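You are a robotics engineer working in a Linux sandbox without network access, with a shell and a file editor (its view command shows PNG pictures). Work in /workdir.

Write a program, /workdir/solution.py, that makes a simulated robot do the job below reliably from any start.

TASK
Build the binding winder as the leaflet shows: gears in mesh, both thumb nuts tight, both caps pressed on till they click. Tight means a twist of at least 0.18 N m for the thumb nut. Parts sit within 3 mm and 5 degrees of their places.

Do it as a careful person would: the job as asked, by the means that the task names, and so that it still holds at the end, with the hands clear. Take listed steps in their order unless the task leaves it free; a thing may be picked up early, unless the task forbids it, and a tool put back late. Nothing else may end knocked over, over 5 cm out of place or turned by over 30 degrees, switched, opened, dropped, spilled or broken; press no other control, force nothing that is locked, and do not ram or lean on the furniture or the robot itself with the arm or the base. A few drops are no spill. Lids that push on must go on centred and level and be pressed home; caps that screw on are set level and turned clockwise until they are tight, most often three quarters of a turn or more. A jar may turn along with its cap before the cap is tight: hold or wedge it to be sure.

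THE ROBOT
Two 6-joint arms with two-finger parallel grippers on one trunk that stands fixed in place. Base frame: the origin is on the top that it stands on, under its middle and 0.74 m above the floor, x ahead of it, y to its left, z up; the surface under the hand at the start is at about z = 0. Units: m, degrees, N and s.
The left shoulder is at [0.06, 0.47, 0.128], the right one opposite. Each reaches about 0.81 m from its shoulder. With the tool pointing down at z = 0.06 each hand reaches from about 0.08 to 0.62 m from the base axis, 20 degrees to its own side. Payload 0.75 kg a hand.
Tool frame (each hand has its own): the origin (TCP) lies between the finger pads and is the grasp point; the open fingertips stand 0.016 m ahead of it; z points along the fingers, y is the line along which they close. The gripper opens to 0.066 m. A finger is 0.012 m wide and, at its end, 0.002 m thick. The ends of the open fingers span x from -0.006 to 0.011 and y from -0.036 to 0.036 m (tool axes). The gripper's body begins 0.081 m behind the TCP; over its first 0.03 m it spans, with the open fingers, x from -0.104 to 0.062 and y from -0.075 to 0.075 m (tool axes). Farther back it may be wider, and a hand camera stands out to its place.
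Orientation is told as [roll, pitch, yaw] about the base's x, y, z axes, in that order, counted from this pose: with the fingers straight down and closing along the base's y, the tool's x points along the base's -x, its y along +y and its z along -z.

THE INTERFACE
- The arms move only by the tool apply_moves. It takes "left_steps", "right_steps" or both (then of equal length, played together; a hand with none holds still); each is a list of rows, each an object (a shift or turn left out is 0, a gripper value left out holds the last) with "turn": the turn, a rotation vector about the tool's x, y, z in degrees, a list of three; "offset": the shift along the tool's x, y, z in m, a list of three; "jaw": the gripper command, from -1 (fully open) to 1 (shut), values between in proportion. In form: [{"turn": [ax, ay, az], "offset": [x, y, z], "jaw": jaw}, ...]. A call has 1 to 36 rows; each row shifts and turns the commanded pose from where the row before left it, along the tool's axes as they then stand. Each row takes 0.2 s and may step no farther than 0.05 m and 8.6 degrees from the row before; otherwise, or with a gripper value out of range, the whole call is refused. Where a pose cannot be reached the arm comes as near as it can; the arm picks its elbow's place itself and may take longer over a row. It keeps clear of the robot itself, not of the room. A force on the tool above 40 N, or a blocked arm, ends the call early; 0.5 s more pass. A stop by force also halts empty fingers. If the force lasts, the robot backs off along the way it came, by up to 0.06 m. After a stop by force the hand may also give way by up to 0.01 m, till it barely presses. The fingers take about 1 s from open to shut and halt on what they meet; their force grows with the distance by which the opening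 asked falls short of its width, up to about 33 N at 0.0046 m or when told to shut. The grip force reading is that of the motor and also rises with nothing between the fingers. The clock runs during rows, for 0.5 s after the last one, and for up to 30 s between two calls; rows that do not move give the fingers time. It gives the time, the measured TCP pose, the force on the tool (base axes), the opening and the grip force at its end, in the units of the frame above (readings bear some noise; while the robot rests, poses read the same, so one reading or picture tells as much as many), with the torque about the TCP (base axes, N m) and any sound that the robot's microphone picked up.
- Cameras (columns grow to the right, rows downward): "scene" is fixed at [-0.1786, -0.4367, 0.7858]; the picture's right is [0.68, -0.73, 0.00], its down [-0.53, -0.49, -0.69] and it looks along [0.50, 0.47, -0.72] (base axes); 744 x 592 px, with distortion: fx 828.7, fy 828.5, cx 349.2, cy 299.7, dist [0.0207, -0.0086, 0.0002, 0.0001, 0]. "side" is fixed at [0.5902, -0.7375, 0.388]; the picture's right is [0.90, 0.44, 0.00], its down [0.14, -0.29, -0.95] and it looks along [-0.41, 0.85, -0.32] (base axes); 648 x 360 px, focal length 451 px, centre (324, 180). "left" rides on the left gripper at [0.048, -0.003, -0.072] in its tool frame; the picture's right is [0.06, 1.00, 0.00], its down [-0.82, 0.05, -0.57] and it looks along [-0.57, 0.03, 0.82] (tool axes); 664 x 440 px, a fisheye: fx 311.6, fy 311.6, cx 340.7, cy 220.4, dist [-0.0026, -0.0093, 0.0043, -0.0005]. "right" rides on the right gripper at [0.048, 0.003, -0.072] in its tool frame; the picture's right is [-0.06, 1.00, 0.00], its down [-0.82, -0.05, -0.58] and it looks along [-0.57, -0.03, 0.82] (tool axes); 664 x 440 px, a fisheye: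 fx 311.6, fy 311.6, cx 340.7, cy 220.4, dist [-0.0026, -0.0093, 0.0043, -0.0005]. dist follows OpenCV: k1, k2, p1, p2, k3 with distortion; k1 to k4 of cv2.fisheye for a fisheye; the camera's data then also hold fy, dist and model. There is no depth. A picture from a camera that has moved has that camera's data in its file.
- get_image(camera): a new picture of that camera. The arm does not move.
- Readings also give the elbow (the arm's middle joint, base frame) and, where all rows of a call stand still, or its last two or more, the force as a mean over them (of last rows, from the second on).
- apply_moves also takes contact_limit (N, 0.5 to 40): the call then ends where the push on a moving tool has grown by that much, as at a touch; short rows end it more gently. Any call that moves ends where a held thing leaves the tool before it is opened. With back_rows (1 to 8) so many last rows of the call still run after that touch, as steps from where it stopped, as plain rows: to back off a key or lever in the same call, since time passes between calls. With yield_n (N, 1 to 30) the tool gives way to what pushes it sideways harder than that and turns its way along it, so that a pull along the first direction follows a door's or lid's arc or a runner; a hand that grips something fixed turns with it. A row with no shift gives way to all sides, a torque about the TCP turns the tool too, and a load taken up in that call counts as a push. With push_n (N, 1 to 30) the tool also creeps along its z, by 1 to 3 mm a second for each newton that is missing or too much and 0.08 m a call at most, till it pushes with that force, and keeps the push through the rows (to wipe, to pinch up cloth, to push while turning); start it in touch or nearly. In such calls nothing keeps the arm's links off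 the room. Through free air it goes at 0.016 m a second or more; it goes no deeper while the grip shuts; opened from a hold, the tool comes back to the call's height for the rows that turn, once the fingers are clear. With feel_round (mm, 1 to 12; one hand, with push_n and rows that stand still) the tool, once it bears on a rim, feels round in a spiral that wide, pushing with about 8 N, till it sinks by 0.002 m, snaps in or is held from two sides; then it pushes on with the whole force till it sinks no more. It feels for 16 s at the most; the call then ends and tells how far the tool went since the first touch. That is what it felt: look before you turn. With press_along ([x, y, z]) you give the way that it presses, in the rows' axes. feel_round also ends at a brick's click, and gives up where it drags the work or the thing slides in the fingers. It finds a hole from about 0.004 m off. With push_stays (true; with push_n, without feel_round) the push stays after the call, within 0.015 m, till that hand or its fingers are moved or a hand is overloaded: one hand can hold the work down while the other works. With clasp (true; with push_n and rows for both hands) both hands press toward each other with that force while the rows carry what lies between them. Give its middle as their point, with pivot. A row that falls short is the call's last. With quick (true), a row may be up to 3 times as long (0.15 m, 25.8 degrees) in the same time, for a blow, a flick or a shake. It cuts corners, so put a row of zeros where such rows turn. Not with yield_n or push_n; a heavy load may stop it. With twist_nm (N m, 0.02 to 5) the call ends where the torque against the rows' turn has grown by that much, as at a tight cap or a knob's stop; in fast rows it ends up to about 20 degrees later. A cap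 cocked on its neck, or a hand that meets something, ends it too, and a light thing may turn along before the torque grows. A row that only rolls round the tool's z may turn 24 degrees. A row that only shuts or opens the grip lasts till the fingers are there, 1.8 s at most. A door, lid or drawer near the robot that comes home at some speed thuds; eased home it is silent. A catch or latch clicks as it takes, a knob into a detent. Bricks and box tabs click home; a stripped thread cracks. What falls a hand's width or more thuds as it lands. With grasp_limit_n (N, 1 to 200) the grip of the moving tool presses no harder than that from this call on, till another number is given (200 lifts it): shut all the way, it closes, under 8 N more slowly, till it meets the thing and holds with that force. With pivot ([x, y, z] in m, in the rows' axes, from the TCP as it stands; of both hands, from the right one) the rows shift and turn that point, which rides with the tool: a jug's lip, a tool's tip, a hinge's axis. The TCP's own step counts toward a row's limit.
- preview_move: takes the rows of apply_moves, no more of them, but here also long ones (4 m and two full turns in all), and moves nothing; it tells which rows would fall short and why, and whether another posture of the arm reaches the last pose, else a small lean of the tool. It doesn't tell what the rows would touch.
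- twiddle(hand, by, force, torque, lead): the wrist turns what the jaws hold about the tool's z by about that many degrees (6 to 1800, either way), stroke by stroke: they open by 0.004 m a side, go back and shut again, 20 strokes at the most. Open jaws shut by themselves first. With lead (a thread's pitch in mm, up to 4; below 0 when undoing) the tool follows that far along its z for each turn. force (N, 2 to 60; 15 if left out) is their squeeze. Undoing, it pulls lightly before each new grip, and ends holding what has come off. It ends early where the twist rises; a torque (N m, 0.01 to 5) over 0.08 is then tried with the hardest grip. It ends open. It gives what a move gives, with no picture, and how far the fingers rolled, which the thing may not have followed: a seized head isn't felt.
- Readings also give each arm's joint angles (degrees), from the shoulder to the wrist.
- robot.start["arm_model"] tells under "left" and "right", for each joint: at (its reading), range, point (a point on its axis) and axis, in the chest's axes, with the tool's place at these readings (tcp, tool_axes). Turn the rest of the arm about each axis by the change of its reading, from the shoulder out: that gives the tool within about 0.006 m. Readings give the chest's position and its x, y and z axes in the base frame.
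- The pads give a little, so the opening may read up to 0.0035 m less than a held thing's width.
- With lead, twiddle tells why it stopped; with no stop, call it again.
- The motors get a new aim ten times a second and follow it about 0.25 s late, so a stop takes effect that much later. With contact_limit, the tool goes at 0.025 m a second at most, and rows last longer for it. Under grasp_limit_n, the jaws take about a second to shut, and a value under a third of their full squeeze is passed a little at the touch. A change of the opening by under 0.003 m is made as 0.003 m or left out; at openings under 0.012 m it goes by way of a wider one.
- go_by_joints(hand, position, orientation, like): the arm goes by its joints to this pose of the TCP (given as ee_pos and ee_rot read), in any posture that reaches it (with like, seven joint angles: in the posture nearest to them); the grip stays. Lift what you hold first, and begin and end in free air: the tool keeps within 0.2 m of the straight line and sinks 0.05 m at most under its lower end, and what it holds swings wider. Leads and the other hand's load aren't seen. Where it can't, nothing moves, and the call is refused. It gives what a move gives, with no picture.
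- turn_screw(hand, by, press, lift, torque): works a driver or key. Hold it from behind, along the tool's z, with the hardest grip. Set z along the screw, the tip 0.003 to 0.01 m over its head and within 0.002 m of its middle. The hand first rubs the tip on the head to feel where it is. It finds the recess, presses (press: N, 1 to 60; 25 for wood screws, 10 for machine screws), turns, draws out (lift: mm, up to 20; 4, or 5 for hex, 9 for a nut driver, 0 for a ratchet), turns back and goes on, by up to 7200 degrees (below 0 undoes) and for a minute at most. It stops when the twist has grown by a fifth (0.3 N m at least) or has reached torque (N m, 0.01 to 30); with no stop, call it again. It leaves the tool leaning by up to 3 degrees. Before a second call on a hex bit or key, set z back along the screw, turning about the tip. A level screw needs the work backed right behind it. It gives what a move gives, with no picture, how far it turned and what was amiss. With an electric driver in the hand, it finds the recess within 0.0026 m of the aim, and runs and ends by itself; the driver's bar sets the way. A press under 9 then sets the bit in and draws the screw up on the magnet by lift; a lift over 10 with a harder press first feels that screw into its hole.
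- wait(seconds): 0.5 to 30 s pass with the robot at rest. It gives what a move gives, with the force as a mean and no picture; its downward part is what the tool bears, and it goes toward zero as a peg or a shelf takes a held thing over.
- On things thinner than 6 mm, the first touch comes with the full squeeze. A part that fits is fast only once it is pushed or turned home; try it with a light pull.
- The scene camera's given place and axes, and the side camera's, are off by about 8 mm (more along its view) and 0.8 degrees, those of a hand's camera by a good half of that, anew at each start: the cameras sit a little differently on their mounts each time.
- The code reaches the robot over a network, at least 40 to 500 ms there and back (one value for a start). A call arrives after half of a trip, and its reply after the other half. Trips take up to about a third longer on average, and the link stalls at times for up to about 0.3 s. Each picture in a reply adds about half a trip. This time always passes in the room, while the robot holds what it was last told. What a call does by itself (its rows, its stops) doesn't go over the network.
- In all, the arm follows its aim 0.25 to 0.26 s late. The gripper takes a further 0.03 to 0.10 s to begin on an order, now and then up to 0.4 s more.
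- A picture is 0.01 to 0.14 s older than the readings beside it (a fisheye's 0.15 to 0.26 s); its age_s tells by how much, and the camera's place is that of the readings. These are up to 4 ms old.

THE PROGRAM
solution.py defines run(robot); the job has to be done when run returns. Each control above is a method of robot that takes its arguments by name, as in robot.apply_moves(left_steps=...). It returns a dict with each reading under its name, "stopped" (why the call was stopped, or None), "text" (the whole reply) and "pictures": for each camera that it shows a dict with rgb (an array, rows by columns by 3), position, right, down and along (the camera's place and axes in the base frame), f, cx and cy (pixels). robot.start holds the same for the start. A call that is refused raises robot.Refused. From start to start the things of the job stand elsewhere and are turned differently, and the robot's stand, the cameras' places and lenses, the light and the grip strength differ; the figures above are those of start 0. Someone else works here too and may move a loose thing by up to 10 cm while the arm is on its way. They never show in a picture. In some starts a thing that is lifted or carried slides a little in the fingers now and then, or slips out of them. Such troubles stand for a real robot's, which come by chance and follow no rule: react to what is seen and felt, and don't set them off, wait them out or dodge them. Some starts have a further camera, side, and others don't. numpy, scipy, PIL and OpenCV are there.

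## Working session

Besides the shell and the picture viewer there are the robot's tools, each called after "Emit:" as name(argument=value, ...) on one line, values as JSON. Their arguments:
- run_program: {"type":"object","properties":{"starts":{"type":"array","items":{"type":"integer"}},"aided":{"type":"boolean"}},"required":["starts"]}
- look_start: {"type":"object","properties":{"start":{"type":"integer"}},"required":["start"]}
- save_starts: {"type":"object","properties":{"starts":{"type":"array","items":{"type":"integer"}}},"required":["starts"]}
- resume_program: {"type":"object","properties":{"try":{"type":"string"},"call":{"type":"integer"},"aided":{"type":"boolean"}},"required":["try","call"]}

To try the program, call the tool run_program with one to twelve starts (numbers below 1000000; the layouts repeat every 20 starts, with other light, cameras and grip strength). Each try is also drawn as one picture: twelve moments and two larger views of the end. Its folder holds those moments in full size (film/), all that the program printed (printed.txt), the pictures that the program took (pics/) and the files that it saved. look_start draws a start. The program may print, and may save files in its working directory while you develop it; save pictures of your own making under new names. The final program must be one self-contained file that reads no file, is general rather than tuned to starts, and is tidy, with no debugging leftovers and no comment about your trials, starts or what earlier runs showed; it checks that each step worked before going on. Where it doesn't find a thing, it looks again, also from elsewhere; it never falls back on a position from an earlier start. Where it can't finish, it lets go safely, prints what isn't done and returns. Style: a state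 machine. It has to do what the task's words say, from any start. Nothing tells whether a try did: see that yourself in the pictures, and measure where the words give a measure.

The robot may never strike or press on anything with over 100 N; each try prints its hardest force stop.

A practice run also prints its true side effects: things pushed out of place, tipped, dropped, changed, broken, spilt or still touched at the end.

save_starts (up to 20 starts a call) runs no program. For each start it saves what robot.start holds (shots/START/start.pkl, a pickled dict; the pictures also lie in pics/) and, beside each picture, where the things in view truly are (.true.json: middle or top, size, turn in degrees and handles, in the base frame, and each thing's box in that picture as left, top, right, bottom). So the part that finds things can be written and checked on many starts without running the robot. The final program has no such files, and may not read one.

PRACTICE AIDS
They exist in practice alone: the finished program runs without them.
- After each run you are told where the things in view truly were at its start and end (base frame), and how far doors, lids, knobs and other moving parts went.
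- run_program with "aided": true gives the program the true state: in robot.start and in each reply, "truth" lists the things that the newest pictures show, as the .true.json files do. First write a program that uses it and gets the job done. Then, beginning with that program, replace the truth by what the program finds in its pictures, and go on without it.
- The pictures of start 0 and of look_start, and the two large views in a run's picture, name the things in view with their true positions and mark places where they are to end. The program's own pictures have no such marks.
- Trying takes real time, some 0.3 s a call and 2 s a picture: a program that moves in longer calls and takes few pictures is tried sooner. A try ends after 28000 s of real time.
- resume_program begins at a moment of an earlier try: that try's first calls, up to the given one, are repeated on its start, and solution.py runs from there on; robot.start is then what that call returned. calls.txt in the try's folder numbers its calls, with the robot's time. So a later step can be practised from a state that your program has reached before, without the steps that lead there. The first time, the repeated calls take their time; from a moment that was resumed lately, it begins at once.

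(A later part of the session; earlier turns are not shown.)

```bash
cd /workdir; cat src/80_skills.py src/90_job.py
```

```text
# ---------------------------------------------------------------- skills

def hand_at(x, y, z, yaw=0, lean=0):
    return upright((x, y, z), yaw * DEG) @ spin(Y, lean * DEG) @ pose(FINGERS_DOWN)


class Worker:
    """Looks at, takes, carries and fits the parts with two arms, one at a time."""
    PARKING = {"left": hand_at(0.39, 0.36, 0.19, -15), "right": hand_at(0.39, -0.34, 0.19, 15)}
    STROKE = 160 * DEG
    TIGHT = 0.18

    def __init__(self, robot, parts):
        self.parts = parts
        self.scene = Scene(parts)
        self.finder = Finder(self.scene)
        self.arms = [Arm(robot, side) for side in self.PARKING]
        self.planner = Planner(self.scene, self.arms)

    # ------------------------------------------------------------ getting about

    def look(self, arm):
        """Takes a picture, and brings the arm's calibration and the winder's pose up to date."""
        view = arm.picture()
        if self.scene.orient(arm, view) or len(arm.calibration.sightings) > 3:
            self.scene.track_base(view)
            for part in self.parts:
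                if part.carrier is self.scene.base:
                    self.finder.follow_turn(part, view)
        return view

    def park(self, arm):
        goal = self.PARKING[arm.side]
        if norm((arm.tool - goal)[:3, 3]) > 50 * MM:
            arm.go(self.planner.way(arm, goal, arm.gap) if self.scene.mapped else arm.sweep(arm.tool, goal))

    def make_room(self, arm):
        for other in self.arms:
            if other is not arm:
                self.park(other)

    def travel(self, arm, goal, gap=None):
        self.make_room(arm)
        poses = self.planner.way(arm, goal, max(gap or 0, arm.gap)) if self.scene.mapped else arm.sweep(arm.tool, goal)
        if not arm.allowed(poses):
            raise Trouble(f"the {arm.side} arm would meet the robot on that way")
        arm.go(poses, gap=gap)

    def rise(self, arm, height):
        """Goes straight up, as far as the arm can."""
        arm.move(arm.raised(arm.tool[None], arm.tool[2, 3] + height)[0], pace=10 * MM)

    def back_off(self, arm):
        """After a setback: forgets a load that is gone, opens fingers that grip something fixed, and gains height."""
        arm.pause()
        if arm.load and not arm.holds():
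            arm.load.forget()
            arm.load = None
        if arm.holds() and not arm.load:
            arm.grip(arm.gap + 12 * MM)
        if self.scene.mapped and arm.tool[2, 3] < 0.14:
            self.rise(arm, 35 * MM)

    # ------------------------------------------------------------ taking and leaving

    def spot_again(self, arm, part, reach):
        view, was = self.look(arm), part.pose
        if not self.finder.follow(part, view, reach) or norm((part.pose - was)[:3, 3]) > 5 * MM:
            raise Trouble(f"the {part.name} is not where it was")

    def take(self, arm, part, grasp):
        above = shift(UP * part.headroom()) @ grasp
        self.travel(arm, part.pose @ above, part.opening())
        self.spot_again(arm, part, 9 * MM)
        arm.go(np.vstack([arm.line(arm.tool, part.pose @ above, 5 * MM),
                          arm.line(part.pose @ above, part.pose @ grasp, 10 * MM)]))
        self.spot_again(arm, part, 3 * MM)
        arm.settle(part.pose @ grasp, sideways=0.8 * MM, upward=MM, twist=1.5 * DEG)
        in_hand = inv(arm.tool) @ part.pose
        arm.grip(0)
        say("grip", arm.gap / MM)
        if abs(arm.gap - part.width + MM) > 3.5 * MM:
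            arm.grip(part.opening())
            raise Trouble(f"the fingers did not get the {part.name}")
        arm.load, part.carrier, part.local = part, arm, in_hand
        arm.move(shift(UP * 12 * MM) @ arm.tool, pace=5 * MM)
        self.finder.vote(part, [self.check_load(arm)])

    def check_load(self, arm):
        """Sees how the part lies in the fingers now."""
        part = arm.load
        if not arm.holds():
            raise Trouble(f"the {part.name} has slipped out of the {arm.side} hand")
        view = self.look(arm)
        if not self.finder.follow_held(part, view):
            raise Trouble(f"the {part.name} has shifted in the {arm.side} hand")
        return view

    def let_go(self, arm, carrier=None):
        part, arm.load = arm.load, None
        part.put(part.pose, carrier)
        arm.grip(part.opening())
        self.rise(arm, part.headroom())

    def lower(self, arm, level, push=7 * MM):
        """Lets the load straight down to a level, in stages, or until something holds it up against an aim that
        lies `push` below it. Gives the height that is left."""
        part, extra = arm.load, 0.5 * MM
        while extra < push and not arm.clicked:
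            left = part.pose[2, 3] - level
            if left < 0.6 * MM:
                break
            depth = min(left + extra, max(push, 7 * MM))
            arm.move(upright(part.pose[:3, 3] - UP * depth, yaw_of(part.pose)) @ inv(part.local), pace=3 * MM, free=False)
            say("  lower", left / MM, depth / MM, (part.pose[2, 3] - level) / MM, np.array(arm.reply[arm.side + "_wrist_force"]))
            if part.pose[2, 3] - level > left - 0.3 * depth:
                extra += 2.5 * MM if depth < push else push / 2
        return part.pose[2, 3] - level

    def put_down(self, arm, place):
        part = arm.load
        self.travel(arm, shift(UP * 25 * MM) @ place @ inv(part.local))
        self.finder.follow_held(part, self.look(arm))
        self.lower(arm, place[2, 3] - MM, 4 * MM)
        self.let_go(arm)
        part.put(upright((*part.pose[:2, 3], place[2, 3]), yaw_of(part.pose)))

    # ------------------------------------------------------------ fitting

    def hold_at(self, part, height, offset=np.eye(4)):
        """The tool's pose that has the part so high above its seat."""
        return shift(UP * height) @ part.nearest_seat(self.scene.base) @ offset @ inv(part.local)

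    def slip_over(self, arm, gate, offset):
        """Aims from just above a pin and sinks the part onto it."""
        part = arm.load
        arm.move(self.hold_at(part, gate + 5 * MM), pace=4 * MM)
        self.check_load(arm)
        if not self.scene.base_seen:
            raise Trouble("the base is not where it was")
        foot = part.local[:3, 3]
        arm.settle(shift(-2.5 * MM * arm.sinking_way(foot)) @ self.hold_at(part, gate, offset), foot,
                   sideways=part.aim, twist=part.twist)
        say("aimed", self.seat_error(part))
        arm.sink(foot, part.height(self.scene.base) - gate + 3 * MM, free=False)

    def turn_to_mesh(self, arm, gate, offset):
        """Turns a gear on its axle, just above its mate's teeth."""
        part, base = arm.load, self.scene.base
        self.lower(arm, base.pose[2, 3] + part.seat[2] + gate + 4 * MM)
        place = part.pose[:3, 3] + UP * (gate + 3 * MM - part.height(base))
        arm.move(upright(place, yaw_of(part.nearest_seat(base) @ offset)) @ inv(part.local), pace=2 * MM, free=False)
        say("meshing", self.seat_error(part))

    def mount(self, arm):
        """Brings the load to its seat, or as far down as it goes without being screwed."""
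        part, base = arm.load, self.scene.base
        seat = self.planner.best_goal(arm, part, inv(part.local), part.seats(base))[0]
        if seat is None:
            raise Trouble(f"the {part.name} cannot be fitted with this grasp")
        self.travel(arm, shift(UP * (part.gates[0] + 18 * MM)) @ seat @ inv(part.local))
        view = self.check_load(arm)
        if part.mate:
            self.finder.vote(part.mate, [view])
        arm.clicked, level = False, seat[2, 3]
        for number, gate in enumerate(part.gates):
            for offset in part.offsets(number):
                (self.turn_to_mesh if number else self.slip_over)(arm, gate, offset)
                left = self.lower(arm, level + gate - 3 * MM, 5.5 * MM)
                say("gate", gate / MM, self.seat_error(part))
                if left < 1.2 * MM or arm.clicked:
                    break
            else:
                raise Trouble(f"the {part.name} does not slip onto its place")
        left = self.lower(arm, level + part.rest, part.push)
        say("seated", self.seat_error(part), arm.clicked)
        part.fastened = arm.clicked
        if left > 2.5 * MM and not isinstance(part, Cap):
            raise Trouble(f"the {part.name} does not go down")

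    def seat_error(self, part): return nudge_of(inv(part.nearest_seat(self.scene.base)) @ part.pose) / spreads(1, 1)  # say(

    # ------------------------------------------------------------ fastening

    def tighten(self, nut):
        """Screws a nut down, stroke by stroke, until it is tight."""
        arm, tool = self.planner.from_above(nut)
        base, height = self.scene.base, nut.height(self.scene.base)
        self.travel(arm, shift(UP * (height + 30 * MM)) @ tool, nut.width + 11 * MM)
        idle = [0.05]
        for stroke in range(11):
            arm.roll(-self.STROKE - arm.rolled, 23 * DEG)
            if stroke % 2 == 0:
                self.look(arm)
            place = apply(base.pose, nut.seat + UP * (height + nut.tips))
            arm.settle(upright(place, yaw_of(arm.tool @ pose(FINGERS_DOWN))) @ pose(FINGERS_DOWN) @ shift(-nut.pinch),
                       nut.pinch, sideways=0.8 * MM, upward=1.5 * MM, twist=5 * DEG)
            arm.grip(0)
            if abs(arm.gap - nut.width + MM) > 3.5 * MM:
                arm.grip(nut.opening())
                raise Trouble(f"the fingers did not get the {nut.name}")
            begun, near = arm.q[5], height < 1.4 * MM
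            stopped = arm.roll(self.STROKE - arm.rolled, (5 if near else 15) * DEG, twist_nm=0.12 if near else 0.2)
            height = max(height - nut.LEAD * abs(arm.q[5] - begun) / (2 * np.pi), 0)
            say("stroke", abs(arm.q[5] - begun) / DEG, height / MM, arm.twist * 100, arm.gap / MM, bool(stopped), (apply(arm.tool, nut.pinch) - place) / MM)
            if stopped:
                nut.fastened = self.pull_tight(arm, np.median(idle))
            else:
                idle.append(arm.twist)
            arm.grip(nut.width + 11 * MM)
            if nut.fastened:
                break
        self.rise(arm, nut.headroom())
        return arm

    def pull_tight(self, arm, idle):
        """Turns on in small steps; tells whether the twist, less that of turning freely, is safely above tight."""
        twists = [0.0]
        while len(twists) < 16 and arm.rolled < self.STROKE + 8 * DEG:
            arm.roll(2.5 * DEG, 1.25 * DEG)
            twists.append(arm.twist - idle)
            say("  pull", twists[-1] * 100, arm.q[5] / DEG)
            if min(twists[-2:]) > 1.35 * self.TIGHT:
                return True
        return len(twists) == 16 and np.mean(twists[-6:]) > 1.1 * self.TIGHT

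    def press(self, cap):
        """Pushes a cap that sits on its peg home with the shut fingers."""
        arm, tool = self.planner.from_above(cap)
        top = cap.height(self.scene.base) + cap.solid.height - cap.tips
        self.travel(arm, shift(UP * (top + 20 * MM)) @ tool, 0)
        arm.settle(shift(UP * (top + 3 * MM)) @ tool)
        arm.clicked = False
        for depth in np.arange(4, 12, 1.5) * MM:
            arm.move(shift(-UP * depth) @ arm.tool, pace=3 * MM, free=False)
            if arm.clicked:
                break
        cap.fastened = arm.clicked
        self.rise(arm, 45 * MM)
        return arm


# ---------------------------------------------------------------- the job

class Job:
    """A state machine: each state is a method that does its step and returns the next state."""
    VIEWPOINTS = {"left": ((0.28, 0.08, 0.19, 0, 0), (0.42, 0.2, 0.16, 10, 10), (0.40, 0.40, 0.16, -30, 15),
                           (0.22, 0.36, 0.15, 0, 35), (0.2, 0.16, 0.17, -20, 25)),
                  "right": ((0.28, -0.05, 0.19, 0, 0), (0.42, -0.1, 0.16, -10, 10), (0.42, -0.27, 0.16, 30, 15),
                            (0.22, -0.24, 0.15, 0, 30), (0.21, -0.04, 0.16, 20, 25))}
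    PATIENCE = 8

    def __init__(self, robot):
        self.robot = robot
        self.parts = kit()
        self.worker = Worker(robot, self.parts)
        self.scene, self.finder, self.planner = self.worker.scene, self.worker.finder, self.worker.planner
        self.arm = self.worker.arms[0]
        self.part = self.move = None
        self.setbacks = self.misfits = 0

    def run(self):
        state = self.survey
        while state:
            say("==", state.__name__, self.part and self.part.name, self.arm.reply["clock"])
            try:
                state = state()
            except (Trouble, self.robot.Refused, np.linalg.LinAlgError) as trouble:
                print(f"{state.__name__}: {trouble}")
                say("TROUBLE", trouble)
                self.setbacks += 1
                state = self.recover if self.setbacks <= self.PATIENCE else self.finish

    def viewpoints(self, turned=0):
        """Arms with poses from which their cameras cover the board and the table round it."""
        return [(arm, hand_at(x, y, z + abs(turned) / 2000, yaw + turned, lean)) for arm in self.worker.arms
                for x, y, z, yaw, lean in self.VIEWPOINTS[arm.side] if not arm.load]

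    def views_from(self, viewpoints):
        for arm, tool in viewpoints:
            try:
                self.worker.travel(arm, tool, WIDE_OPEN)
            except Stopped:
                raise
            except Trouble as trouble:
                say("no view", trouble)
                continue
            self.arm = arm
            view = self.worker.look(arm)
            if view.oriented:
                yield view

    def survey(self):
        """Finds the board, the base and the parts, and calibrates both arms on the way."""
        arms = self.worker.arms
        for arm in arms:
            arm.find_mount(self.robot.start["pictures"][arm.side])
        views = list(self.views_from(self.viewpoints(15 * self.setbacks * (-1) ** self.setbacks)))
        if min(len(arm.calibration.sightings) for arm in arms) < 3:
            raise Trouble("the board and the base were not seen well enough")
        self.scene.complete(arms, views)
        self.finder.vote(self.scene.base, views)
        for part in self.parts:
            self.finder.find(part, views)
        return self.choose

    def choose(self):
        """Takes up the next part in the leaflet's order, once all parts have been found."""
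        self.setbacks = self.misfits = 0
        self.planner.shunned = []
        self.part = next((part for part in self.parts if part.pose is None), None)
        if self.part:
            return self.search
        plate, nuts = self.parts[3], [part for part in self.parts if isinstance(part, Nut)]
        if not plate.done:
            self.scene.sticks.put(plate.pose if self.scene.sticks.pose is None else self.scene.sticks.pose)
            places = sorted((nut.pose for nut in nuts), key=lambda T: (inv(self.scene.base.pose) @ T)[1, 3])
            for nut, place in zip(nuts, places):
                nut.put(place)
        self.part = next((part for part in self.parts if not part.done), None)
        return self.plan if self.part else self.finish

    def search(self):
        """Looks for the part, and for the base if that has gone, first near where they were."""
        part, held = self.part, self.part.carrier in self.worker.arms
        near = self.scene.base.pose if held or part.last_seen is None else part.last_seen
        if not held:
            part.forget()
        views = []
        for turned in (0, 40, -40):
            viewpoints = sorted(self.viewpoints(turned), key=lambda pair: norm((pair[1] - near)[:2, 3]) + 0.08 * (pair[0] is not self.arm))
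            for view in self.views_from(viewpoints):
                views.append(view)
                if not held:
                    self.finder.find(part, views)
                if part.pose is not None and not self.scene.base_lost and (held or len(self.finder.showing(views, part.pose)) > 1):
                    return self.mount if held else self.check if part.over_seat(self.scene.base) else self.resume
        raise Trouble(f"the {'base' if self.scene.base_lost else part.name} was not found")

    def resume(self):
        turn_has_come = all(part.done for part in self.parts[:self.parts.index(self.part)])
        return self.plan if turn_has_come and all(part.pose is not None for part in self.parts) else self.choose

    def plan(self):
        part = self.part
        for _ in range(25):
            move = self.move = self.planner.route(part)
            say(move.arm.side, move.to_seat, "lean", np.degrees(np.arccos(-move.grasp[2, 2])), "at", part.pose[:3, 3] / MM, tilt_of(part.pose) / DEG, "yaw", yaw_of(part.pose @ move.grasp @ pose(FINGERS_DOWN)) / DEG, yaw_of(move.goal @ move.grasp @ pose(FINGERS_DOWN)) / DEG)
            self.worker.make_room(move.arm)
            if all(self.planner.permitted(move.arm, part, place @ move.grasp) for place in (part.pose, move.goal)):
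                return self.pick
        raise Trouble(f"the arms cannot get at the {part.name}")

    def pick(self):
        self.arm, self.misfits = self.move.arm, 0
        self.worker.take(self.arm, self.part, self.move.grasp)
        return self.mount if self.move.to_seat else self.hand_over

    def hand_over(self):
        """Leaves the part where it can be taken better."""
        arm, part = self.arm, self.part
        goals = self.move.goal @ spin(UP, span(90, 15) * DEG)
        goal = self.planner.best_goal(arm, part, inv(part.local), goals[np.argsort(np.abs(span(90, 15)))][:3])[0]
        self.worker.put_down(arm, self.planner.nearby_spot(arm) if goal is None else goal)
        return self.plan

    def put_aside(self):
        self.worker.put_down(self.arm, self.planner.nearby_spot(self.arm))
        return self.search

    def mount(self):
        self.arm = self.part.carrier
        self.misfits += 1
        self.worker.mount(self.arm)
        self.worker.let_go(self.arm, self.scene.base)
        return self.check

    def check(self):
        """Sees how the part sits on its pin."""
        part, base = self.part, self.scene.base
        if norm((self.arm.tool - part.pose)[:2, 3]) > 60 * MM:
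            self.arm, tool = self.planner.from_above(part)
            self.worker.travel(self.arm, shift(UP * (part.height(base) + part.headroom())) @ tool)
        if not self.finder.follow_seated(part, self.worker.look(self.arm)):
            raise Trouble(f"the {part.name} is not on its pin")
        height, tilt = part.height(base), tilt_of(part.pose)
        say("check", self.worker.seat_error(part), part.fastened)
        if height < 1.6 * MM and tilt < 3 * DEG and (part.fastened or not part.needs_fastening):
            part.put(base.pose @ upright(part.seat, yaw_of(inv(base.pose) @ part.pose)), base)
            part.done = True
            return self.choose
        if part.needs_fastening and height < part.gates[0] - 1.5 * MM:
            return self.fasten
        self.setbacks += 1
        return self.plan if self.setbacks <= self.PATIENCE else self.finish

    def fasten(self):
        self.setbacks += 1
        if self.setbacks > self.PATIENCE:
            return self.finish
        self.part.fastened = False
        self.arm = (self.worker.tighten if isinstance(self.part, Nut) else self.worker.press)(self.part)
        return self.check

    def recover(self):
        """Gets the hands clear of the work and goes on from how things stand."""
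        for arm in self.worker.arms:
            self.worker.back_off(arm)
        if not self.scene.mapped:
            return self.survey
        if self.part.carrier not in self.worker.arms or self.scene.base_lost:
            return self.search
        self.arm = self.part.carrier
        return self.mount if self.misfits < 2 and self.move.to_seat else self.put_aside

    def finish(self):
        """Puts down what is still held, takes the hands away and tells what is not done."""
        for arm in self.worker.arms:
            for step in (self.worker.back_off, self.put_away, self.worker.park):
                try:
                    step(arm)
                except (Trouble, self.robot.Refused) as trouble:
                    print(f"finish: {trouble}")
        left = [part.name for part in self.parts if not part.done]
        print("Not done: " + ", ".join(left) if left else "The winder is built.")

    def put_away(self, arm):
        if arm.load:
            self.worker.put_down(arm, self.planner.nearby_spot(arm))


def run(robot):
    Job(robot).run()
```

```bash
cd /workdir; cat dev.py dv/rec.py dv/dbg.py dv/mock.py sm.sh ln.sh; ls runs; ls runs/011_start30
```

```text
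import glob,pickle,sys,time,json
for _f in sorted(glob.glob('/workdir/src/*.py')): exec(compile(open(_f).read(),_f,'exec'))
from mont import mont
np.set_printoptions(precision=2,suppress=True,linewidth=200)
def rpy2R(r): return Rotation.from_euler('xyz',r,degrees=True).as_matrix()@FINGERS_DOWN
def six(T): x=nudge_of(T); return np.r_[x[:3]/DEG,x[3:]/MM]
def draw(view,edges_cam,im=None,k=1,col=(255,0,255),crop=None):
    if im is None: im=cv2.resize(view.rgb[...,::-1].astype(np.uint8),None,fx=k,fy=k,interpolation=cv2.INTER_CUBIC)
    px,n=view.trace(edges_cam)
    for p,q in zip(px,n):
        if not view.within(view.clear,p): continue
        t=q[::-1]*(1,-1)*0.5
        a=((p+.5-t)*k-.5)*16;b=((p+.5+t)*k-.5)*16
        cv2.line(im,tuple(a.astype(int)),tuple(b.astype(int)),col if view.within(view.free,p) else (120,120,120),1,cv2.LINE_AA,4)
    return im
def plot(series,w=600,h=330,title=''):
    im=np.full((h,w,3),255,np.uint8);A=np.vstack([np.c_[x,y] for x,y in series]);lo=A.min(0);hi=A.max(0)+1e-9
    for (x,y),c in zip(series,[(200,0,0),(0,0,220),(0,150,0),(0,0,0),(200,0,200),(0,160,200)]*9):
        P=np.int32(np.c_[40+(np.array(x)-lo[0])/(hi[0]-lo[0])*(w-50),h-20-(np.array(y)-lo[1])/(hi[1]-lo[1])*(h-40)])
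        cv2.polylines(im,[P],False,c,1,cv2.LINE_AA);[cv2.circle(im,tuple(map(int,p)),2,c,-1) for p in P]
    for t,p in((f'{hi[1]:.2f}',(0,28)),(f'{lo[1]:.2f}',(0,h-20)),(f'{lo[0]:.2f}',(40,h-4)),(f'{hi[0]:.2f}',(w-60,h-4)),(title,(200,12))):cv2.putText(im,t,p,0,.42,(0,0,0),1,cv2.LINE_AA)
    return im
def load(run):
    f=glob.glob(f'/workdir/runs/{run}*/log.pkl') if not str(run).startswith('/') else [run]
    D=pickle.load(open(f[0],'rb'))
    return D
def unpack(r):
    r=dict(r)
    if r.get('pictures'): r['pictures']={c:dict(p,rgb=cv2.imdecode(np.frombuffer(p['rgb'],np.uint8),1)) for c,p in r['pictures'].items()}
    return r
def readpose(r,side): return pose(rpy2R(r[side+'_ee_rot']),r[side+'_ee_pos'])
def joint_log(D,side):
    st=D['log'][0][2];ch=Chain(st['arm_model'][side],frame(st['chest axes'],st['chest position']));C=readpose(st,side);out=[]
    for i,(n,kw,r) in enumerate(D['log']):
        if n=='apply_moves' and side+'_steps' in kw:
            for row in kw[side+'_steps']: C=C@pose(turn(np.array(row.get('turn',[0,0,0]))*DEG),row.get('offset',[0,0,0]))
            out.append((i,len(kw[side+'_steps']),ch.inverse(C)/DEG,ch.inverse(readpose(r,side))/DEG,r))
    return out
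class Halt(BaseException): pass
def replay(run,upto):
    """re-executes that run's own solution.py on its logged replies, up to (and including) call `upto`; gives its globals and Worker"""
    import gc,os
    folder=glob.glob(f'/workdir/runs/{run}*')[0];D=pickle.load(open(folder+'/log.pkl','rb'));G={'__name__':'old'}
    exec(compile(open(folder+'/solution.py').read(),'old','exec'),G);G['pack']=lambda r:r
    class Rb:
        class Refused(Exception):pass
        start=unpack(D['log'][0][2]);i=0
        def __getattr__(s,n):
            def f(**kw):
                s.i+=1
                if s.i>upto or s.i>=len(D['log']): raise Halt
                assert D['log'][s.i][0]==n,(s.i,n,D['log'][s.i][0]);return unpack(D['log'][s.i][2])
            return f
    views={};pic=G['Arm'].picture;rb=Rb()
    def picture(a): v=pic(a);views[rb.i]=v;return v
    G['Arm'].picture=picture;G['RR']=R=G['Rec'](rb);init=G['Worker'].__init__
    def keep(w,r): G['W']=w;init(w,r)
    G['Worker'].__init__=keep
    try:G['exp'](R)
    except Halt:pass
    return G,G['W'],views,D
def crop(G,W,v,things,k=3,c=None,w=220,h=147):
    im=None
    for t,col in things: im=draw(v,t.edges(v.pose[:3,3]).moved(inv(v.pose)),im,k,col)
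    p=v.pixels(c).astype(int);x=np.clip(p[0]-w//2,0,664-w);y=np.clip(p[1]-h//2,0,440-h);return im[y*k:(y+h)*k,x*k:(x+w)*k]

# ======== dev harness
import pickle, time, traceback
np.set_printoptions(precision=2, suppress=True, linewidth=200)
def six(T): x=nudge_of(T); return np.r_[x[:3]/DEG,x[3:]/MM]
def pack(r):
    r=dict(r)
    if r.get('pictures'): r['pictures']={c:dict(p,rgb=cv2.imencode('.png',p['rgb'])[1].tobytes()) for c,p in r['pictures'].items()}
    return r
class Rec:
    def __init__(s,robot):
        s._r=robot;s.start=robot.start;s.Refused=robot.Refused;s.log=[('start',{},pack(robot.start))];s.truth={};s.notes=[];s.t={}
        s.see(robot.start)
    def see(s,r):
        for t in r.get('truth') or []: s.truth[(t['name'],round(t['centre'][1],1) if t['name']=='thumb nut' and 0 else 0)]=t
        if r.get('truth'): s.last_truth=r['truth']
    def __getattr__(s,name):
        f=getattr(s._r,name)
        def g(**kw):
            t=time.time();r=f(**kw);a=s.t.setdefault(name,[0,0.]);a[0]+=1;a[1]+=time.time()-t
            s.log.append((name,kw,pack(r)));s.see(r);return r
        return g
    def save(s):
        pickle.dump(dict(log=s.log,notes=s.notes),open('log.pkl','wb'))
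        print('calls',{k:(a,round(b)) for k,(a,b) in s.t.items()},'cpu %.0f'%time.process_time())
LINES=[]
def say(*w): LINES.append('%d '%(len(RR.log)-1)+' '.join(('%.1f'%x if isinstance(x,float) else str(np.round(x,1)) if isinstance(x,np.ndarray) else str(x)) for x in w))
def exp(R): Job(R).run()
def run(robot):
    global RR
    RR=R=Rec(robot)
    try: exp(R)
    except Exception: say(traceback.format_exc());print('CRASH',traceback.format_exc()[-300:])
    open('lines.txt','w').write('\n'.join(LINES));R.save()
from dev import *
import traceback
D=load('006');st=unpack(D['log'][0][2]);V=len(sys.argv)>2;OUT=[]
def say(*w):
    s=' '.join(('%.1f'%x if isinstance(x,float) else str(np.round(x,1)) if isinstance(x,np.ndarray) else str(x)) for x in w)
    if V:print(s)
    if w[0] in('left','right'):OUT.append('%s%.0f%s'%(w[0][0],w[3],'' if w[1] else '>'))
    if w[0] in('TROUBLE','  shunned:','no view'):OUT.append('['+s+']')
for _f in sorted(glob.glob('/workdir/src/[2-9]*.py')): exec(compile(open(_f).read(),_f,'exec'))
def truths(k):
    T={}
    for c in('left','right','side','scene'):
        try:
            for t in json.load(open(f'shots/{k}/pics/000_{c}.true.json'))['things']:T[t['name'],tuple(t['centre'])]=t
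        except FileNotFoundError: pass
    return list(T.values())
def truth_pose(p,T):
    ts=sorted([t for t in T if t['name']=={'reel':'binding reel'}.get(p.name,p.name)],key=lambda t:t['centre'][1])
    if not ts:return upright((.36,-.2,.012))
    t=ts[-1 if p.seat[1]>0 else 0];c=np.array(t['centre']);yaw=(t['yaw']+90*(p.name=='bridge plate'))*DEG
    if len(ts)==1 and p.name=='thumb nut' and p.seat[1]<0:c=np.array([.38,-.03,.02])
    ax=Y*-1 if c[0]<.25 and abs(c[1])<.4 else Y if c[0]>.48 else -X
    R=turn(ax*t['tilt']*DEG)@turn(UP*yaw)
    return pose(R,c-R@np.array([.02*(p.name=='crank'),0,t['size'][2]/2]))
class Mock:
    class Refused(Exception):pass
    start=st
    def __init__(s):s.C={h:readpose(st,h) for h in('left','right')};s.gap={h:.066 for h in s.C};s.clock=0;s.turns=0;s.calls=0
    def reply(s,**k):
        r=dict(stopped=None,clock=s.clock)
        for h,C in s.C.items():
            r[h+'_ee_pos']=C[:3,3];r[h+'_ee_rot']=Rotation.from_matrix(C[:3,:3]@FINGERS_DOWN).as_euler('xyz',degrees=True);r[h+'_finger_gap']=s.gap[h];r[h+'_torque']=[0,0,.35*(s.turns>2190)];r[h+'_wrist_force']=[0,0,0]
        return {**r,**k}
    def wait(s,seconds):return s.reply()
    def preview_move(s,**k):return {}
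    def apply_moves(s,twist_nm=None,**k):
        (h,rows),=k.items();h=h[:-6];assert len(rows)<=36;s.clock+=.2*len(rows)+.8;s.calls+=1
        for row in rows:
            t=np.array(row.get('turn',[0,0,0]));o=row.get('offset',[0,0,0]);assert norm(np.array(o,float))<.05 and (norm(t)<8.6 or not any(t[:2]) and abs(t[2])<24),row
            s.C[h]=s.C[h]@pose(turn(t*DEG),o)
            if 'jaw' in row:s.gap[h]=s.job.part.width-.001 if row['jaw']==1 else .033*(1-row['jaw'])
            if twist_nm:
                s.turns+=t[2]
                if s.turns>2190:return s.reply(stopped='torque')
        p=s.job.part
        if isinstance(p,Nut) and p.carrier in s.job.worker.arms:s.turns=0
        if isinstance(p,Cap) and p.carrier in s.job.worker.arms and p.over_seat(s.job.scene.base) and (s.C[h]@p.local)[2,3]<.012+p.seat[2]+.001:return s.reply(heard='snap')
        return s.reply()
class FV:oriented=True;pose=np.eye(4)
for k in eval(sys.argv[1]):
    T=truths(k);R=Mock();J=R.job=Job(R);S=J.scene;OUT.clear();t0=time.time()
    def look(a):
        R.clock+=.5;R.calls+=1
        for th,n,z in((S.board,'grey project board',0),(S.base,'winder base',.012)):
            t=[t for t in T if t['name']==n][0];th.put(upright((*t['centre'][:2],z),(t['yaw']+90)*DEG))
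        a.calibration.sightings.append(0);S.base_seen=True;return FV
    J.worker.look=look
    for a in J.worker.arms:a.find_mount=lambda p:1;a.calibration.rebase=lambda c:0;a.sag*=0;a.LEAD=a.LEAD*0
    F=J.finder;F.find=lambda p,v:p.put(truth_pose(p,T));F.vote=F.follow=F.follow_held=lambda *a:True;F.showing=lambda v,T:v
    def seated(p,v):
        if p.fastened:p.put(S.base.pose@shift(p.seat),S.base)
        return True
    F.follow_seated=seated
    try:J.run()
    except Exception:print(traceback.format_exc()[-900:])
    print(k,' '.join(OUT),'clock %.0f calls %d cpu %.0f'%(R.clock,R.calls,time.time()-t0),flush=True)
#!/bin/bash
# sm.sh run from to [exclude regex]
/workdir/ln.sh $1 150 | awk -v a=$2 -v b=$3 '$1>=a && $1<=b' | grep -Ev "${4:-candidate|follow|lower| base 0| base 1|held|turned|vote|== choose|== resume}" | sed 's/ False$/ F/' | paste -sd'|' | sed 's/|\([0-9]*\) == /\n\1 /g' | cut -c1-${5:-1100}
#!/bin/bash
sed -e 's/  */ /g; s/\[ /[/g; s/\. / /g; s/ \]/]/g; s/\.\]/]/g; s/-0 /0 /g; s/ True$//; s/ {}//' /workdir/runs/$1*/lines.txt | cut -c1-${2:-260}
002_start0
003_start0
004_start0
005_start6
006_start0
007_start1
007_start2
007_start3
007_start4
008_start1
008_start2
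009_start2
010_start2
010_start4
011_start22
011_start23
011_start24
011_start25
011_start27
011_start30
calls.txt
film
film.png
lines.txt
log.pkl
pics
printed.txt
solution.py
```

```bash
cd /workdir; ./sm.sh 011_start30 0 2000 "" 900; cat runs/011_start30/printed.txt | head -30
```

```text
0 == survey None 0.0|32 TROUBLE the board and the base were not seen well enough
32 recover None 45.8
34 survey None 48.2
66 plan large gear 95.9|66 left True lean 0.0 at [159.5 80.4 6.9] 10.6 yaw -67.2 -59.4|68 left True lean 0.0 at [159.5 80.4 6.9] 10.6 yaw -97.2 -89.4|69 left True lean 0.0 at [159.5 80.4 6.9] 10.6 yaw -37.2 -29.4|70 left True lean 0.0 at [159.5 80.4 6.9] 10.6 yaw -7.2 -89.4|71 left True lean 0.0 at [159.5 80.4 6.9] 10.6 yaw 22.8 -59.4|72 left True lean 0.0 at [159.5 80.4 6.9] 10.6 yaw 157.8 -104.4|73 right True lean 15.0 at [159.5 80.4 6.9] 10.6 yaw 128.9 45.6|74 left True lean 0.0 at [159.5 80.4 6.9] 10.6 yaw 127.8 -44.4|75 left True lean 0.0 at [159.5 80.4 6.9] 10.6 yaw 52.8 -29.4|76 left True lean 15.0 at [159.5 80.4 6.9] 10.6 yaw -143.1 -44.4
78 pick large gear 112.3|89 grip 19.0
91 mount large gear 137.1|103 aimed [0.3 0.5 -0.1 -1.5 0 25.6]|106 gate 22.2 [0.7 0.4 -0.1 -2.8 1.8 21.9]|115 aimed [0.4 0.2 -0.2 -0.1 1.1 25.8]|118 gate 22.2 [0.6 0.3 -0.2 -4.3 5.8 21.9]|127 aimed [0.4 0.4 0.2 0 1.3 25.6]|129 gate 22.2 [-0.1 0.1 0.2 0.3 0.2 19.4]|132 seated [0 0 0.5 0.1 0.2 0.4] F
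134 check large gear 204.8|135 on pin 0.92 0.22 p1.0|135 check [0.1 0.1 0.5 0 0.3 0.1] F
135 plan middle gear 204.8|135 left True lean 0.0 at [269.7 300.8 12] 0.0 yaw -50.3 -56.4
137 pick middle gear 204.8|149 grip 18.6
151 mount middle gear 227.0|163 aimed [0.5 -0.5 0.1 1.1 0 30.7]|164 gate 28.2 [1 0.1 0.1 -0.3 1.1 25.1]|167 meshing [0.1 -0.1 0.2 -0.4 0.9 13.2]|169 gate 10.0 [0.1 0 0.2 -0.2 0.8 6.4]|172 seated [-0.1 -0.1 -0.1 0.1 0.5 0.5] F
174 check middle gear 262.3|175 on pin 0.80 0.38 0.22 p1.0|175 check [-1 -0.2 -0.8 0 0.3 0.6] F
175 plan small gear 262.3|175 left True lean 0.0 at [219.6 -43.4 12] 0.0 yaw -74.7 -57.3
177 pick small gear 262.3|190 grip 18.6
192 mount small gear 285.5|204 aimed [-0.6 0.3 -0.3 -0.3 -1.2 25.3]|206 gate 22.2 [0.1 0.1 -0.1 0.7 -0.1 19]|208 meshing [0 0 -0.2 0.2 0.2 12.8]|209 gate 10.0 [0 0 -0.2 0.4 -0.1 7]|213 seated [-0.3 0 -0.1 0.3 -0.8 0.7] F
215 check small gear 323.2|216 on pin 0.84 0.37 0.47 p1.0|216 check [-0.3 0 -0.5 0.3 -0.1 1.8] F
216 plan small gear 323.2|216 left True lean 0.0 at [300.9 153.4 31.8] 0.3 yaw -58.2 -57.7
218 pick small gear 323.2|224 grip 18.6
226 mount small gear 333.0|233 aimed [0.2 0.1 0 0 -0.7 25.5]|235 gate 22.2 [0.5 0.1 0 -0.3 -0.2 15.7]|237 meshing [-0.1 0 -0.2 -0.4 0.1 14.1]|239 gate 10.0 [0.2 0 0 0 -0.5 6.9]|242 seated [-0.4 0 0 0 -0.2 0.5] F
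244 check small gear 358.8|245 on pin 0.85 0.32 0.50 p0.9|245 check [-0.4 0.2 0.7 -0.1 0 1] F
245 plan bridge plate 358.8|245 left True lean 0.0 at [441.7 103.2 24] 0.0 yaw -89.5 -89.6
247 pick bridge plate 358.8|253 grip 39.5
255 mount bridge plate 370.6|263 aimed [0.3 0.1 -0.1 0.4 0 19.5]|265 gate 18.0 [0.1 0 0 -0.1 0.4 14.2]|268 seated [-0.1 0 -0.1 -0.1 0.1 -0.2] F
270 check bridge plate 396.1|271 on pin 0.84 0.18 p1.0|271 check [0.3 0.2 0 0 0.2 -0.2] F
271 plan thumb nut 396.1|271 right True lean 0.0 at [378.7 -23.1 12] 0.0 yaw 30.5 60.3
274 pick thumb nut 402.1|287 grip 25.1
289 mount thumb nut 426.7|301 aimed [-0.1 0.1 0.2 -0.4 0 10.8]|303 gate 9.8 [0.1 0 0.3 -0.3 -0.1 7.1]|304 seated [0 0 0.3 -0.7 -0.2 5.8] F
306 check thumb nut 452.7|307 on pin 0.71 0.77 0.75 p1.0|307 check [0.1 -0.2 0.3 -0.3 0 5.6] F
307 fasten thumb nut 452.7|314 stroke 319.7 4.7 7.3 25.1 False [-0.6 0.8 -0.8]|318 stroke 319.2 3.8 5.4 23.9 False [-1.2 -0.1 -2.6]|326 stroke 319.4 2.9 5.3 24.7 False [-4.2 -0.9 -0.2]|331 stroke 319.7 2.0 4.6 25.1 False [-3.8 2.2 -0.3]|341 stroke 318.6 1.1 7.2 25.1 False [-4.5 0.3 -0.6]|351 stroke 319.6 0.2 6.0 25.1 False [-3.8 3 -1.7]|360 stroke 269.3 0.0 -18.0 25.1 True [-6.4 -1.9 -1]|361 pull 18.4 110.1|362 pull 20.4 112.1|363 pull 21.8 114.3|364 pull 19.6 117.3|365 pull 17.3 119.5|366 pull 22.3 121.8|367 pull 27.9 124.2|368 pull 24.3 127.0
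370 check thumb nut 600.4|371 on pin 0.20 0.14 0.13 p0.6|371 TROUBLE the thumb nut is not on its pin
371 recover thumb nut 600.4
374 search thumb nut 605.1
409 plan thumb nut 682.8|409 TROUBLE found no way to bring the thumb nut to its place
409 recover thumb nut 682.8
411 search thumb nut 686.5
466 plan thumb nut 804.1|466 TROUBLE found no way to bring the thumb nut to its place
466 recover thumb nut 804.1
468 search thumb nut 807.3|576 TROUBLE the thumb nut was not found
576 recover thumb nut 1049.8
578 search thumb nut 1052.5|685 TROUBLE the thumb nut was not found
685 recover thumb nut 1299.2
687 search thumb nut 1303.2
706 plan thumb nut 1344.1|706 TROUBLE found no way to bring the thumb nut to its place
706 recover thumb nut 1344.1
708 search thumb nut 1347.7
755 plan thumb nut 1447.0|755 TROUBLE found no way to bring the thumb nut to its place
755 recover thumb nut 1447.0
757 search thumb nut 1451.0
798 plan thumb nut 1530.2|798 TROUBLE found no way to bring the thumb nut to its place
798 finish thumb nut 1530.2
survey: the board and the base were not seen well enough
check: the thumb nut is not on its pin
plan: found no way to bring the thumb nut to its place
plan: found no way to bring the thumb nut to its place
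search: the thumb nut was not found
search: the thumb nut was not found
plan: found no way to bring the thumb nut to its place
plan: found no way to bring the thumb nut to its place
plan: found no way to bring the thumb nut to its place
Not done: thumb nut, thumb nut, reel, crank, crank cap, reel cap
calls {'apply_moves': (436, 1831), 'preview_move': (169, 90), 'get_image': (178, 313), 'wait': (18, 28)} cpu 123
```

```bash
cd /workdir; ./sm.sh 011_start22 545 2000 "candidate|follow|turned|== choose|== resume" 1300
```

```text
551 grip 24.9|553 held 0.64 0.72 p1.0 [2.3 1.2 0] [-0.7 0 -1.4]
553 mount thumb nut 861.9|556 base 0.76 80 [-0.4 -0.4 -0.4]|556 held 0.71 0.69 p1.0 [0 0 0] [0 -0.2 0]|558 held 0.63 0.69 p1.0 [-3.1 2.8 0.2] [0.2 0.3 0.3]|565 aimed [-0.6 -0.4 0.2 0.5 -0.7 13.8]|566 gate 9.8 [0.4 0.4 -0.3 0 0.7 5.9]|566 seated [0.4 0.4 -0.3 0 0.7 5.9] F
568 check thumb nut 886.7|569 on pin 0.56 0.65 0.65 p1.0|569 check [-0.3 0 -0.4 0.1 0.4 5.6] F
569 fasten thumb nut 886.7|576 stroke 320.2 4.7 -0.7 24.1 False [0.7 -0.9 -2.2]|587 stroke 319.8 3.8 10.9 24.1 False [0.5 -0.7 -2.1]|590 base 0.54 110 [0.1 0.3 -0.6]|594 stroke 319.9 2.9 9.3 24.9 False [0 0 -0.6]|598 stroke 319.6 2.0 3.4 24.9 False [-0.3 0 -1.9]|601 base 0.56 108 [-0.1 -0.4 -0.2]|605 stroke 319.0 1.1 9.4 24.9 False [0.6 -0.2 -2.5]|611 stroke 319.6 0.2 0.8 25.2 False [-1.4 0.2 0]|614 base 0.56 105 [0.3 -1 -0.2]|619 stroke 253.9 0.0 -17.0 24.9 True [2.1 2.1 -1.4]|620 pull 8.8 -94.7|621 pull 20.4 -96.5|622 pull 23.2 -99.0|623 pull 17.6 -101.5|624 pull 16.5 -104.4|625 pull 18.3 -106.6|626 pull 13.4 -109.4|627 pull 18.2 -111.4|628 pull 23.5 -114.0|629 pull 22.4 -116.5|630 pull 22.3 -119.0|631 pull 20.2 -121.2|632 pull 7.7 -125.0|633 pull 12.4 -127.3|634 pull 20.7 -129.1|644 stroke 10.4 0.0 -20.1 24.9 True [-1.5 -0.9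 -1.4]|645 pull 10.9 149.5|646 pull 5.1 146.8|647 pull 15.8 145.0|648 pull 25.1 142.9|649 pull 28.1 140.8
651 check thumb nut 1062.9|652 base 0.48 123 [0 0 0]|652 on pin 0.62 0.42 0.62 p1.0|652 check [0.1 -0.5 3.5 -0.6 0 4]
652 fasten thumb nut 1062.9|657 base 0.51 127 [0.5 0.7 0.5]|666 stroke 13.9 4.0 -19.0 24.9 True [-1.4 0.4 2.5]|667 pull 6.1 145.9|668 pull 17.8 144.0|669 pull 20.9 141.7|670 pull 21.8 139.2|671 pull 22.7 136.9|672 pull 24.5 134.6|673 pull 28.1 132.1
675 check thumb nut 1104.3|676 base 0.59 125 [-0.4 -2.1 1.5]|676 on pin 0.65 0.42 0.63 p1.0|676 check [0.1 0.3 3.5 0.4 0.1 -0.1]
676 plan reel 1104.3|676 left True lean 0.0 at [352 310.8 12] 0.0 yaw -39.1 -61.7
678 pick reel 1104.3|684 base 0.50 2 [0 0 0]|690 grip 54.3|692 held 0.86 0.64 p1.0 [-0.3 0.5 0.1] [0.4 -0.1 0.4]
692 mount reel 1130.8|695 base 0.88 229 [0.7 1.3 0.1]|695 held 0.91 0.86 p1.0 [0.6 -0.8 0.3] [-0.4 -0.2 0.3]|695 vote small gear [0 0 0]|697 held 0.85 0.80 p1.0 [0 0 -0.1] [0 0 0.1]|700 aimed [0.1 -0.1 -0.1 0.2 0.2 27.1]|702 lower 0.9 1.4 0.7 [6.4 -10.2 0.5]|703 lower 0.7 3.7 -2.2 [1.9 -2.7 2.8]|703 gate 24.0 [-0.1 0 -0.2 0.9 0.4 18.8]|704 lower 18.8 7.0 13.1 [0 -1.3 3]|705 lower 13.1 7.0 6.6 [0.4 -0.3 2.2]|706 lower 6.6 7.0 0.7 [0.4 -0.1 3.4]|707 lower 0.7 1.2 0.2 [0.6 -1 6.6]|707 seated [-0.1 -0.1 -0.2 1.4 -0.9 0.2] F
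709 check reel 1160.2|710 on pin 0.73 0.31 p1.0|710 check [1.2 2.5 10.1 0.3 -0.1 1.2] F
710 plan crank 1160.2|710 right True lean 0.0 at [397.5 -302.5 12] 0.0 yaw 3.1 58.5
713 pick crank 1165.2|716 base 0.00 0 [0 0 0]|718 base 0.00 0 [0 0 0]|723 grip 24.1|725 base 0.00 0 [0 0 0]|725 held 0.80 0.75 p1.0 [-0.2 0.1 -0.2] [-0.2 0.5 -0.1]
725 mount crank 1180.7|728 held 0.79 0.73 p1.0 [0 0.1 -0] [0.1 0 0]|728 vote large gear [5.4 2.3 3.5 1.6 2.4 1.9]|730 held 0.73 0.66 p1.0 [-0.2 -0.1 -0.1] [-0.1 0 0.2]|737 aimed [0.4 0.3 -0.1 0.5 0.5 16.2]|739 lower 0.7 1.2 -1.2 [7.2 15.3 0]|739 gate 13.8 [0.1 0 -0.1 1.1 -0.8 9.6]|740 lower 9.6 7.0 3.2 [1.8 3.3 3.7]|741 lower 3.2 3.7 0.6 [4.7 9 7.8]|741 seated [0.3 0.1 -0.1 1.1 -0.7 0.6] F
743 check crank 1212.4|744 on pin 0.84 0.41 p1.0|744 check [-0.6 2.3 -0.3 0.1 -0.4 0.2] F
744 plan crank cap 1212.4|744 right True lean 0.0 at [499.9 -140.5 12] 0.0 yaw 44.9 58.8
746 pick crank cap 1212.4|751 base 0.00 0 [0 0 0]|755 grip 17.9|757 base 0.00 0 [0 0 0]|757 held 0.59 0.77 p1.0 [-0.6 3.2 -0] [0.2 0.2 -0.9]
757 mount crank cap 1229.8|760 held 0.71 0.70 p1.0 [0 0.1 -0] [0 0 -0]|760 vote large gear [1.2 0.3 1.5 0 0.5 0.3]|762 held 0.67 0.66 p1.0 [0 0 0] [0.1 0 -0]|765 aimed [0.1 0 0 0.3 -0.1 10.4]|767 lower 1.1 1.6 -1.5 [7.3 13.1 1.9]|767 gate 6.9 [0.1 0 0.1 -0.3 -0.7 2.4]|768 HEARD snap|768 lower 4.4 4.9 2.7 [3.1 6.8 13.1]|768 seated [0.4 -0.3 0 -0.1 -0.4 0.7]
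770 check crank cap 1250.9|771 on pin 0.65 0.54 0.65 p1.0|771 check [0 0 0 -0.2 0.1 0.1]
771 plan reel cap 1250.9|771 left True lean 0.0 at [472.6 259.8 12] 0.0 yaw -33.1 -61.2
774 pick reel cap 1256.7|779 base 0.00 0 [0 0 0]|782 grip 26.6|784 base 0.00 0 [0 0 0]|784 held 0.56 0.78 p1.0 [-0.5 -2.5 -0] [0.2 0 0.6]
784 mount reel cap 1271.8|787 held 0.83 0.76 p1.0 [0 -0.1 0] [-0.1 0 0.1]|787 vote small gear [0 0 0]|789 held 0.76 0.70 p1.0 [0 0 0] [0 0 0.1]|796 aimed [-0.4 0 0.2 0.7 -1 9.7]|798 lower 1.5 2.0 1.5 [4.9 -7.8 1]|799 lower 1.5 4.5 -2.0 [-4.8 4.5 4.7]|799 gate 6.9 [0 0.2 0.3 1.5 -0.7 1.9]|800 lower 3.9 4.4 3.8 [-2.9 3.9 10.4]|801 HEARD snap|801 lower 3.8 6.8 2.9 [-2.6 4.7 13.6]|801 seated [0.1 0 0.2 1.6 -0.8 0.9]
803 check reel cap 1305.5|804 on pin 0.61 0.62 0.61 p1.0|804 check [-0.1 -0.1 0.2 -0.1 0.1 0.2]
804 finish None 1305.5
```

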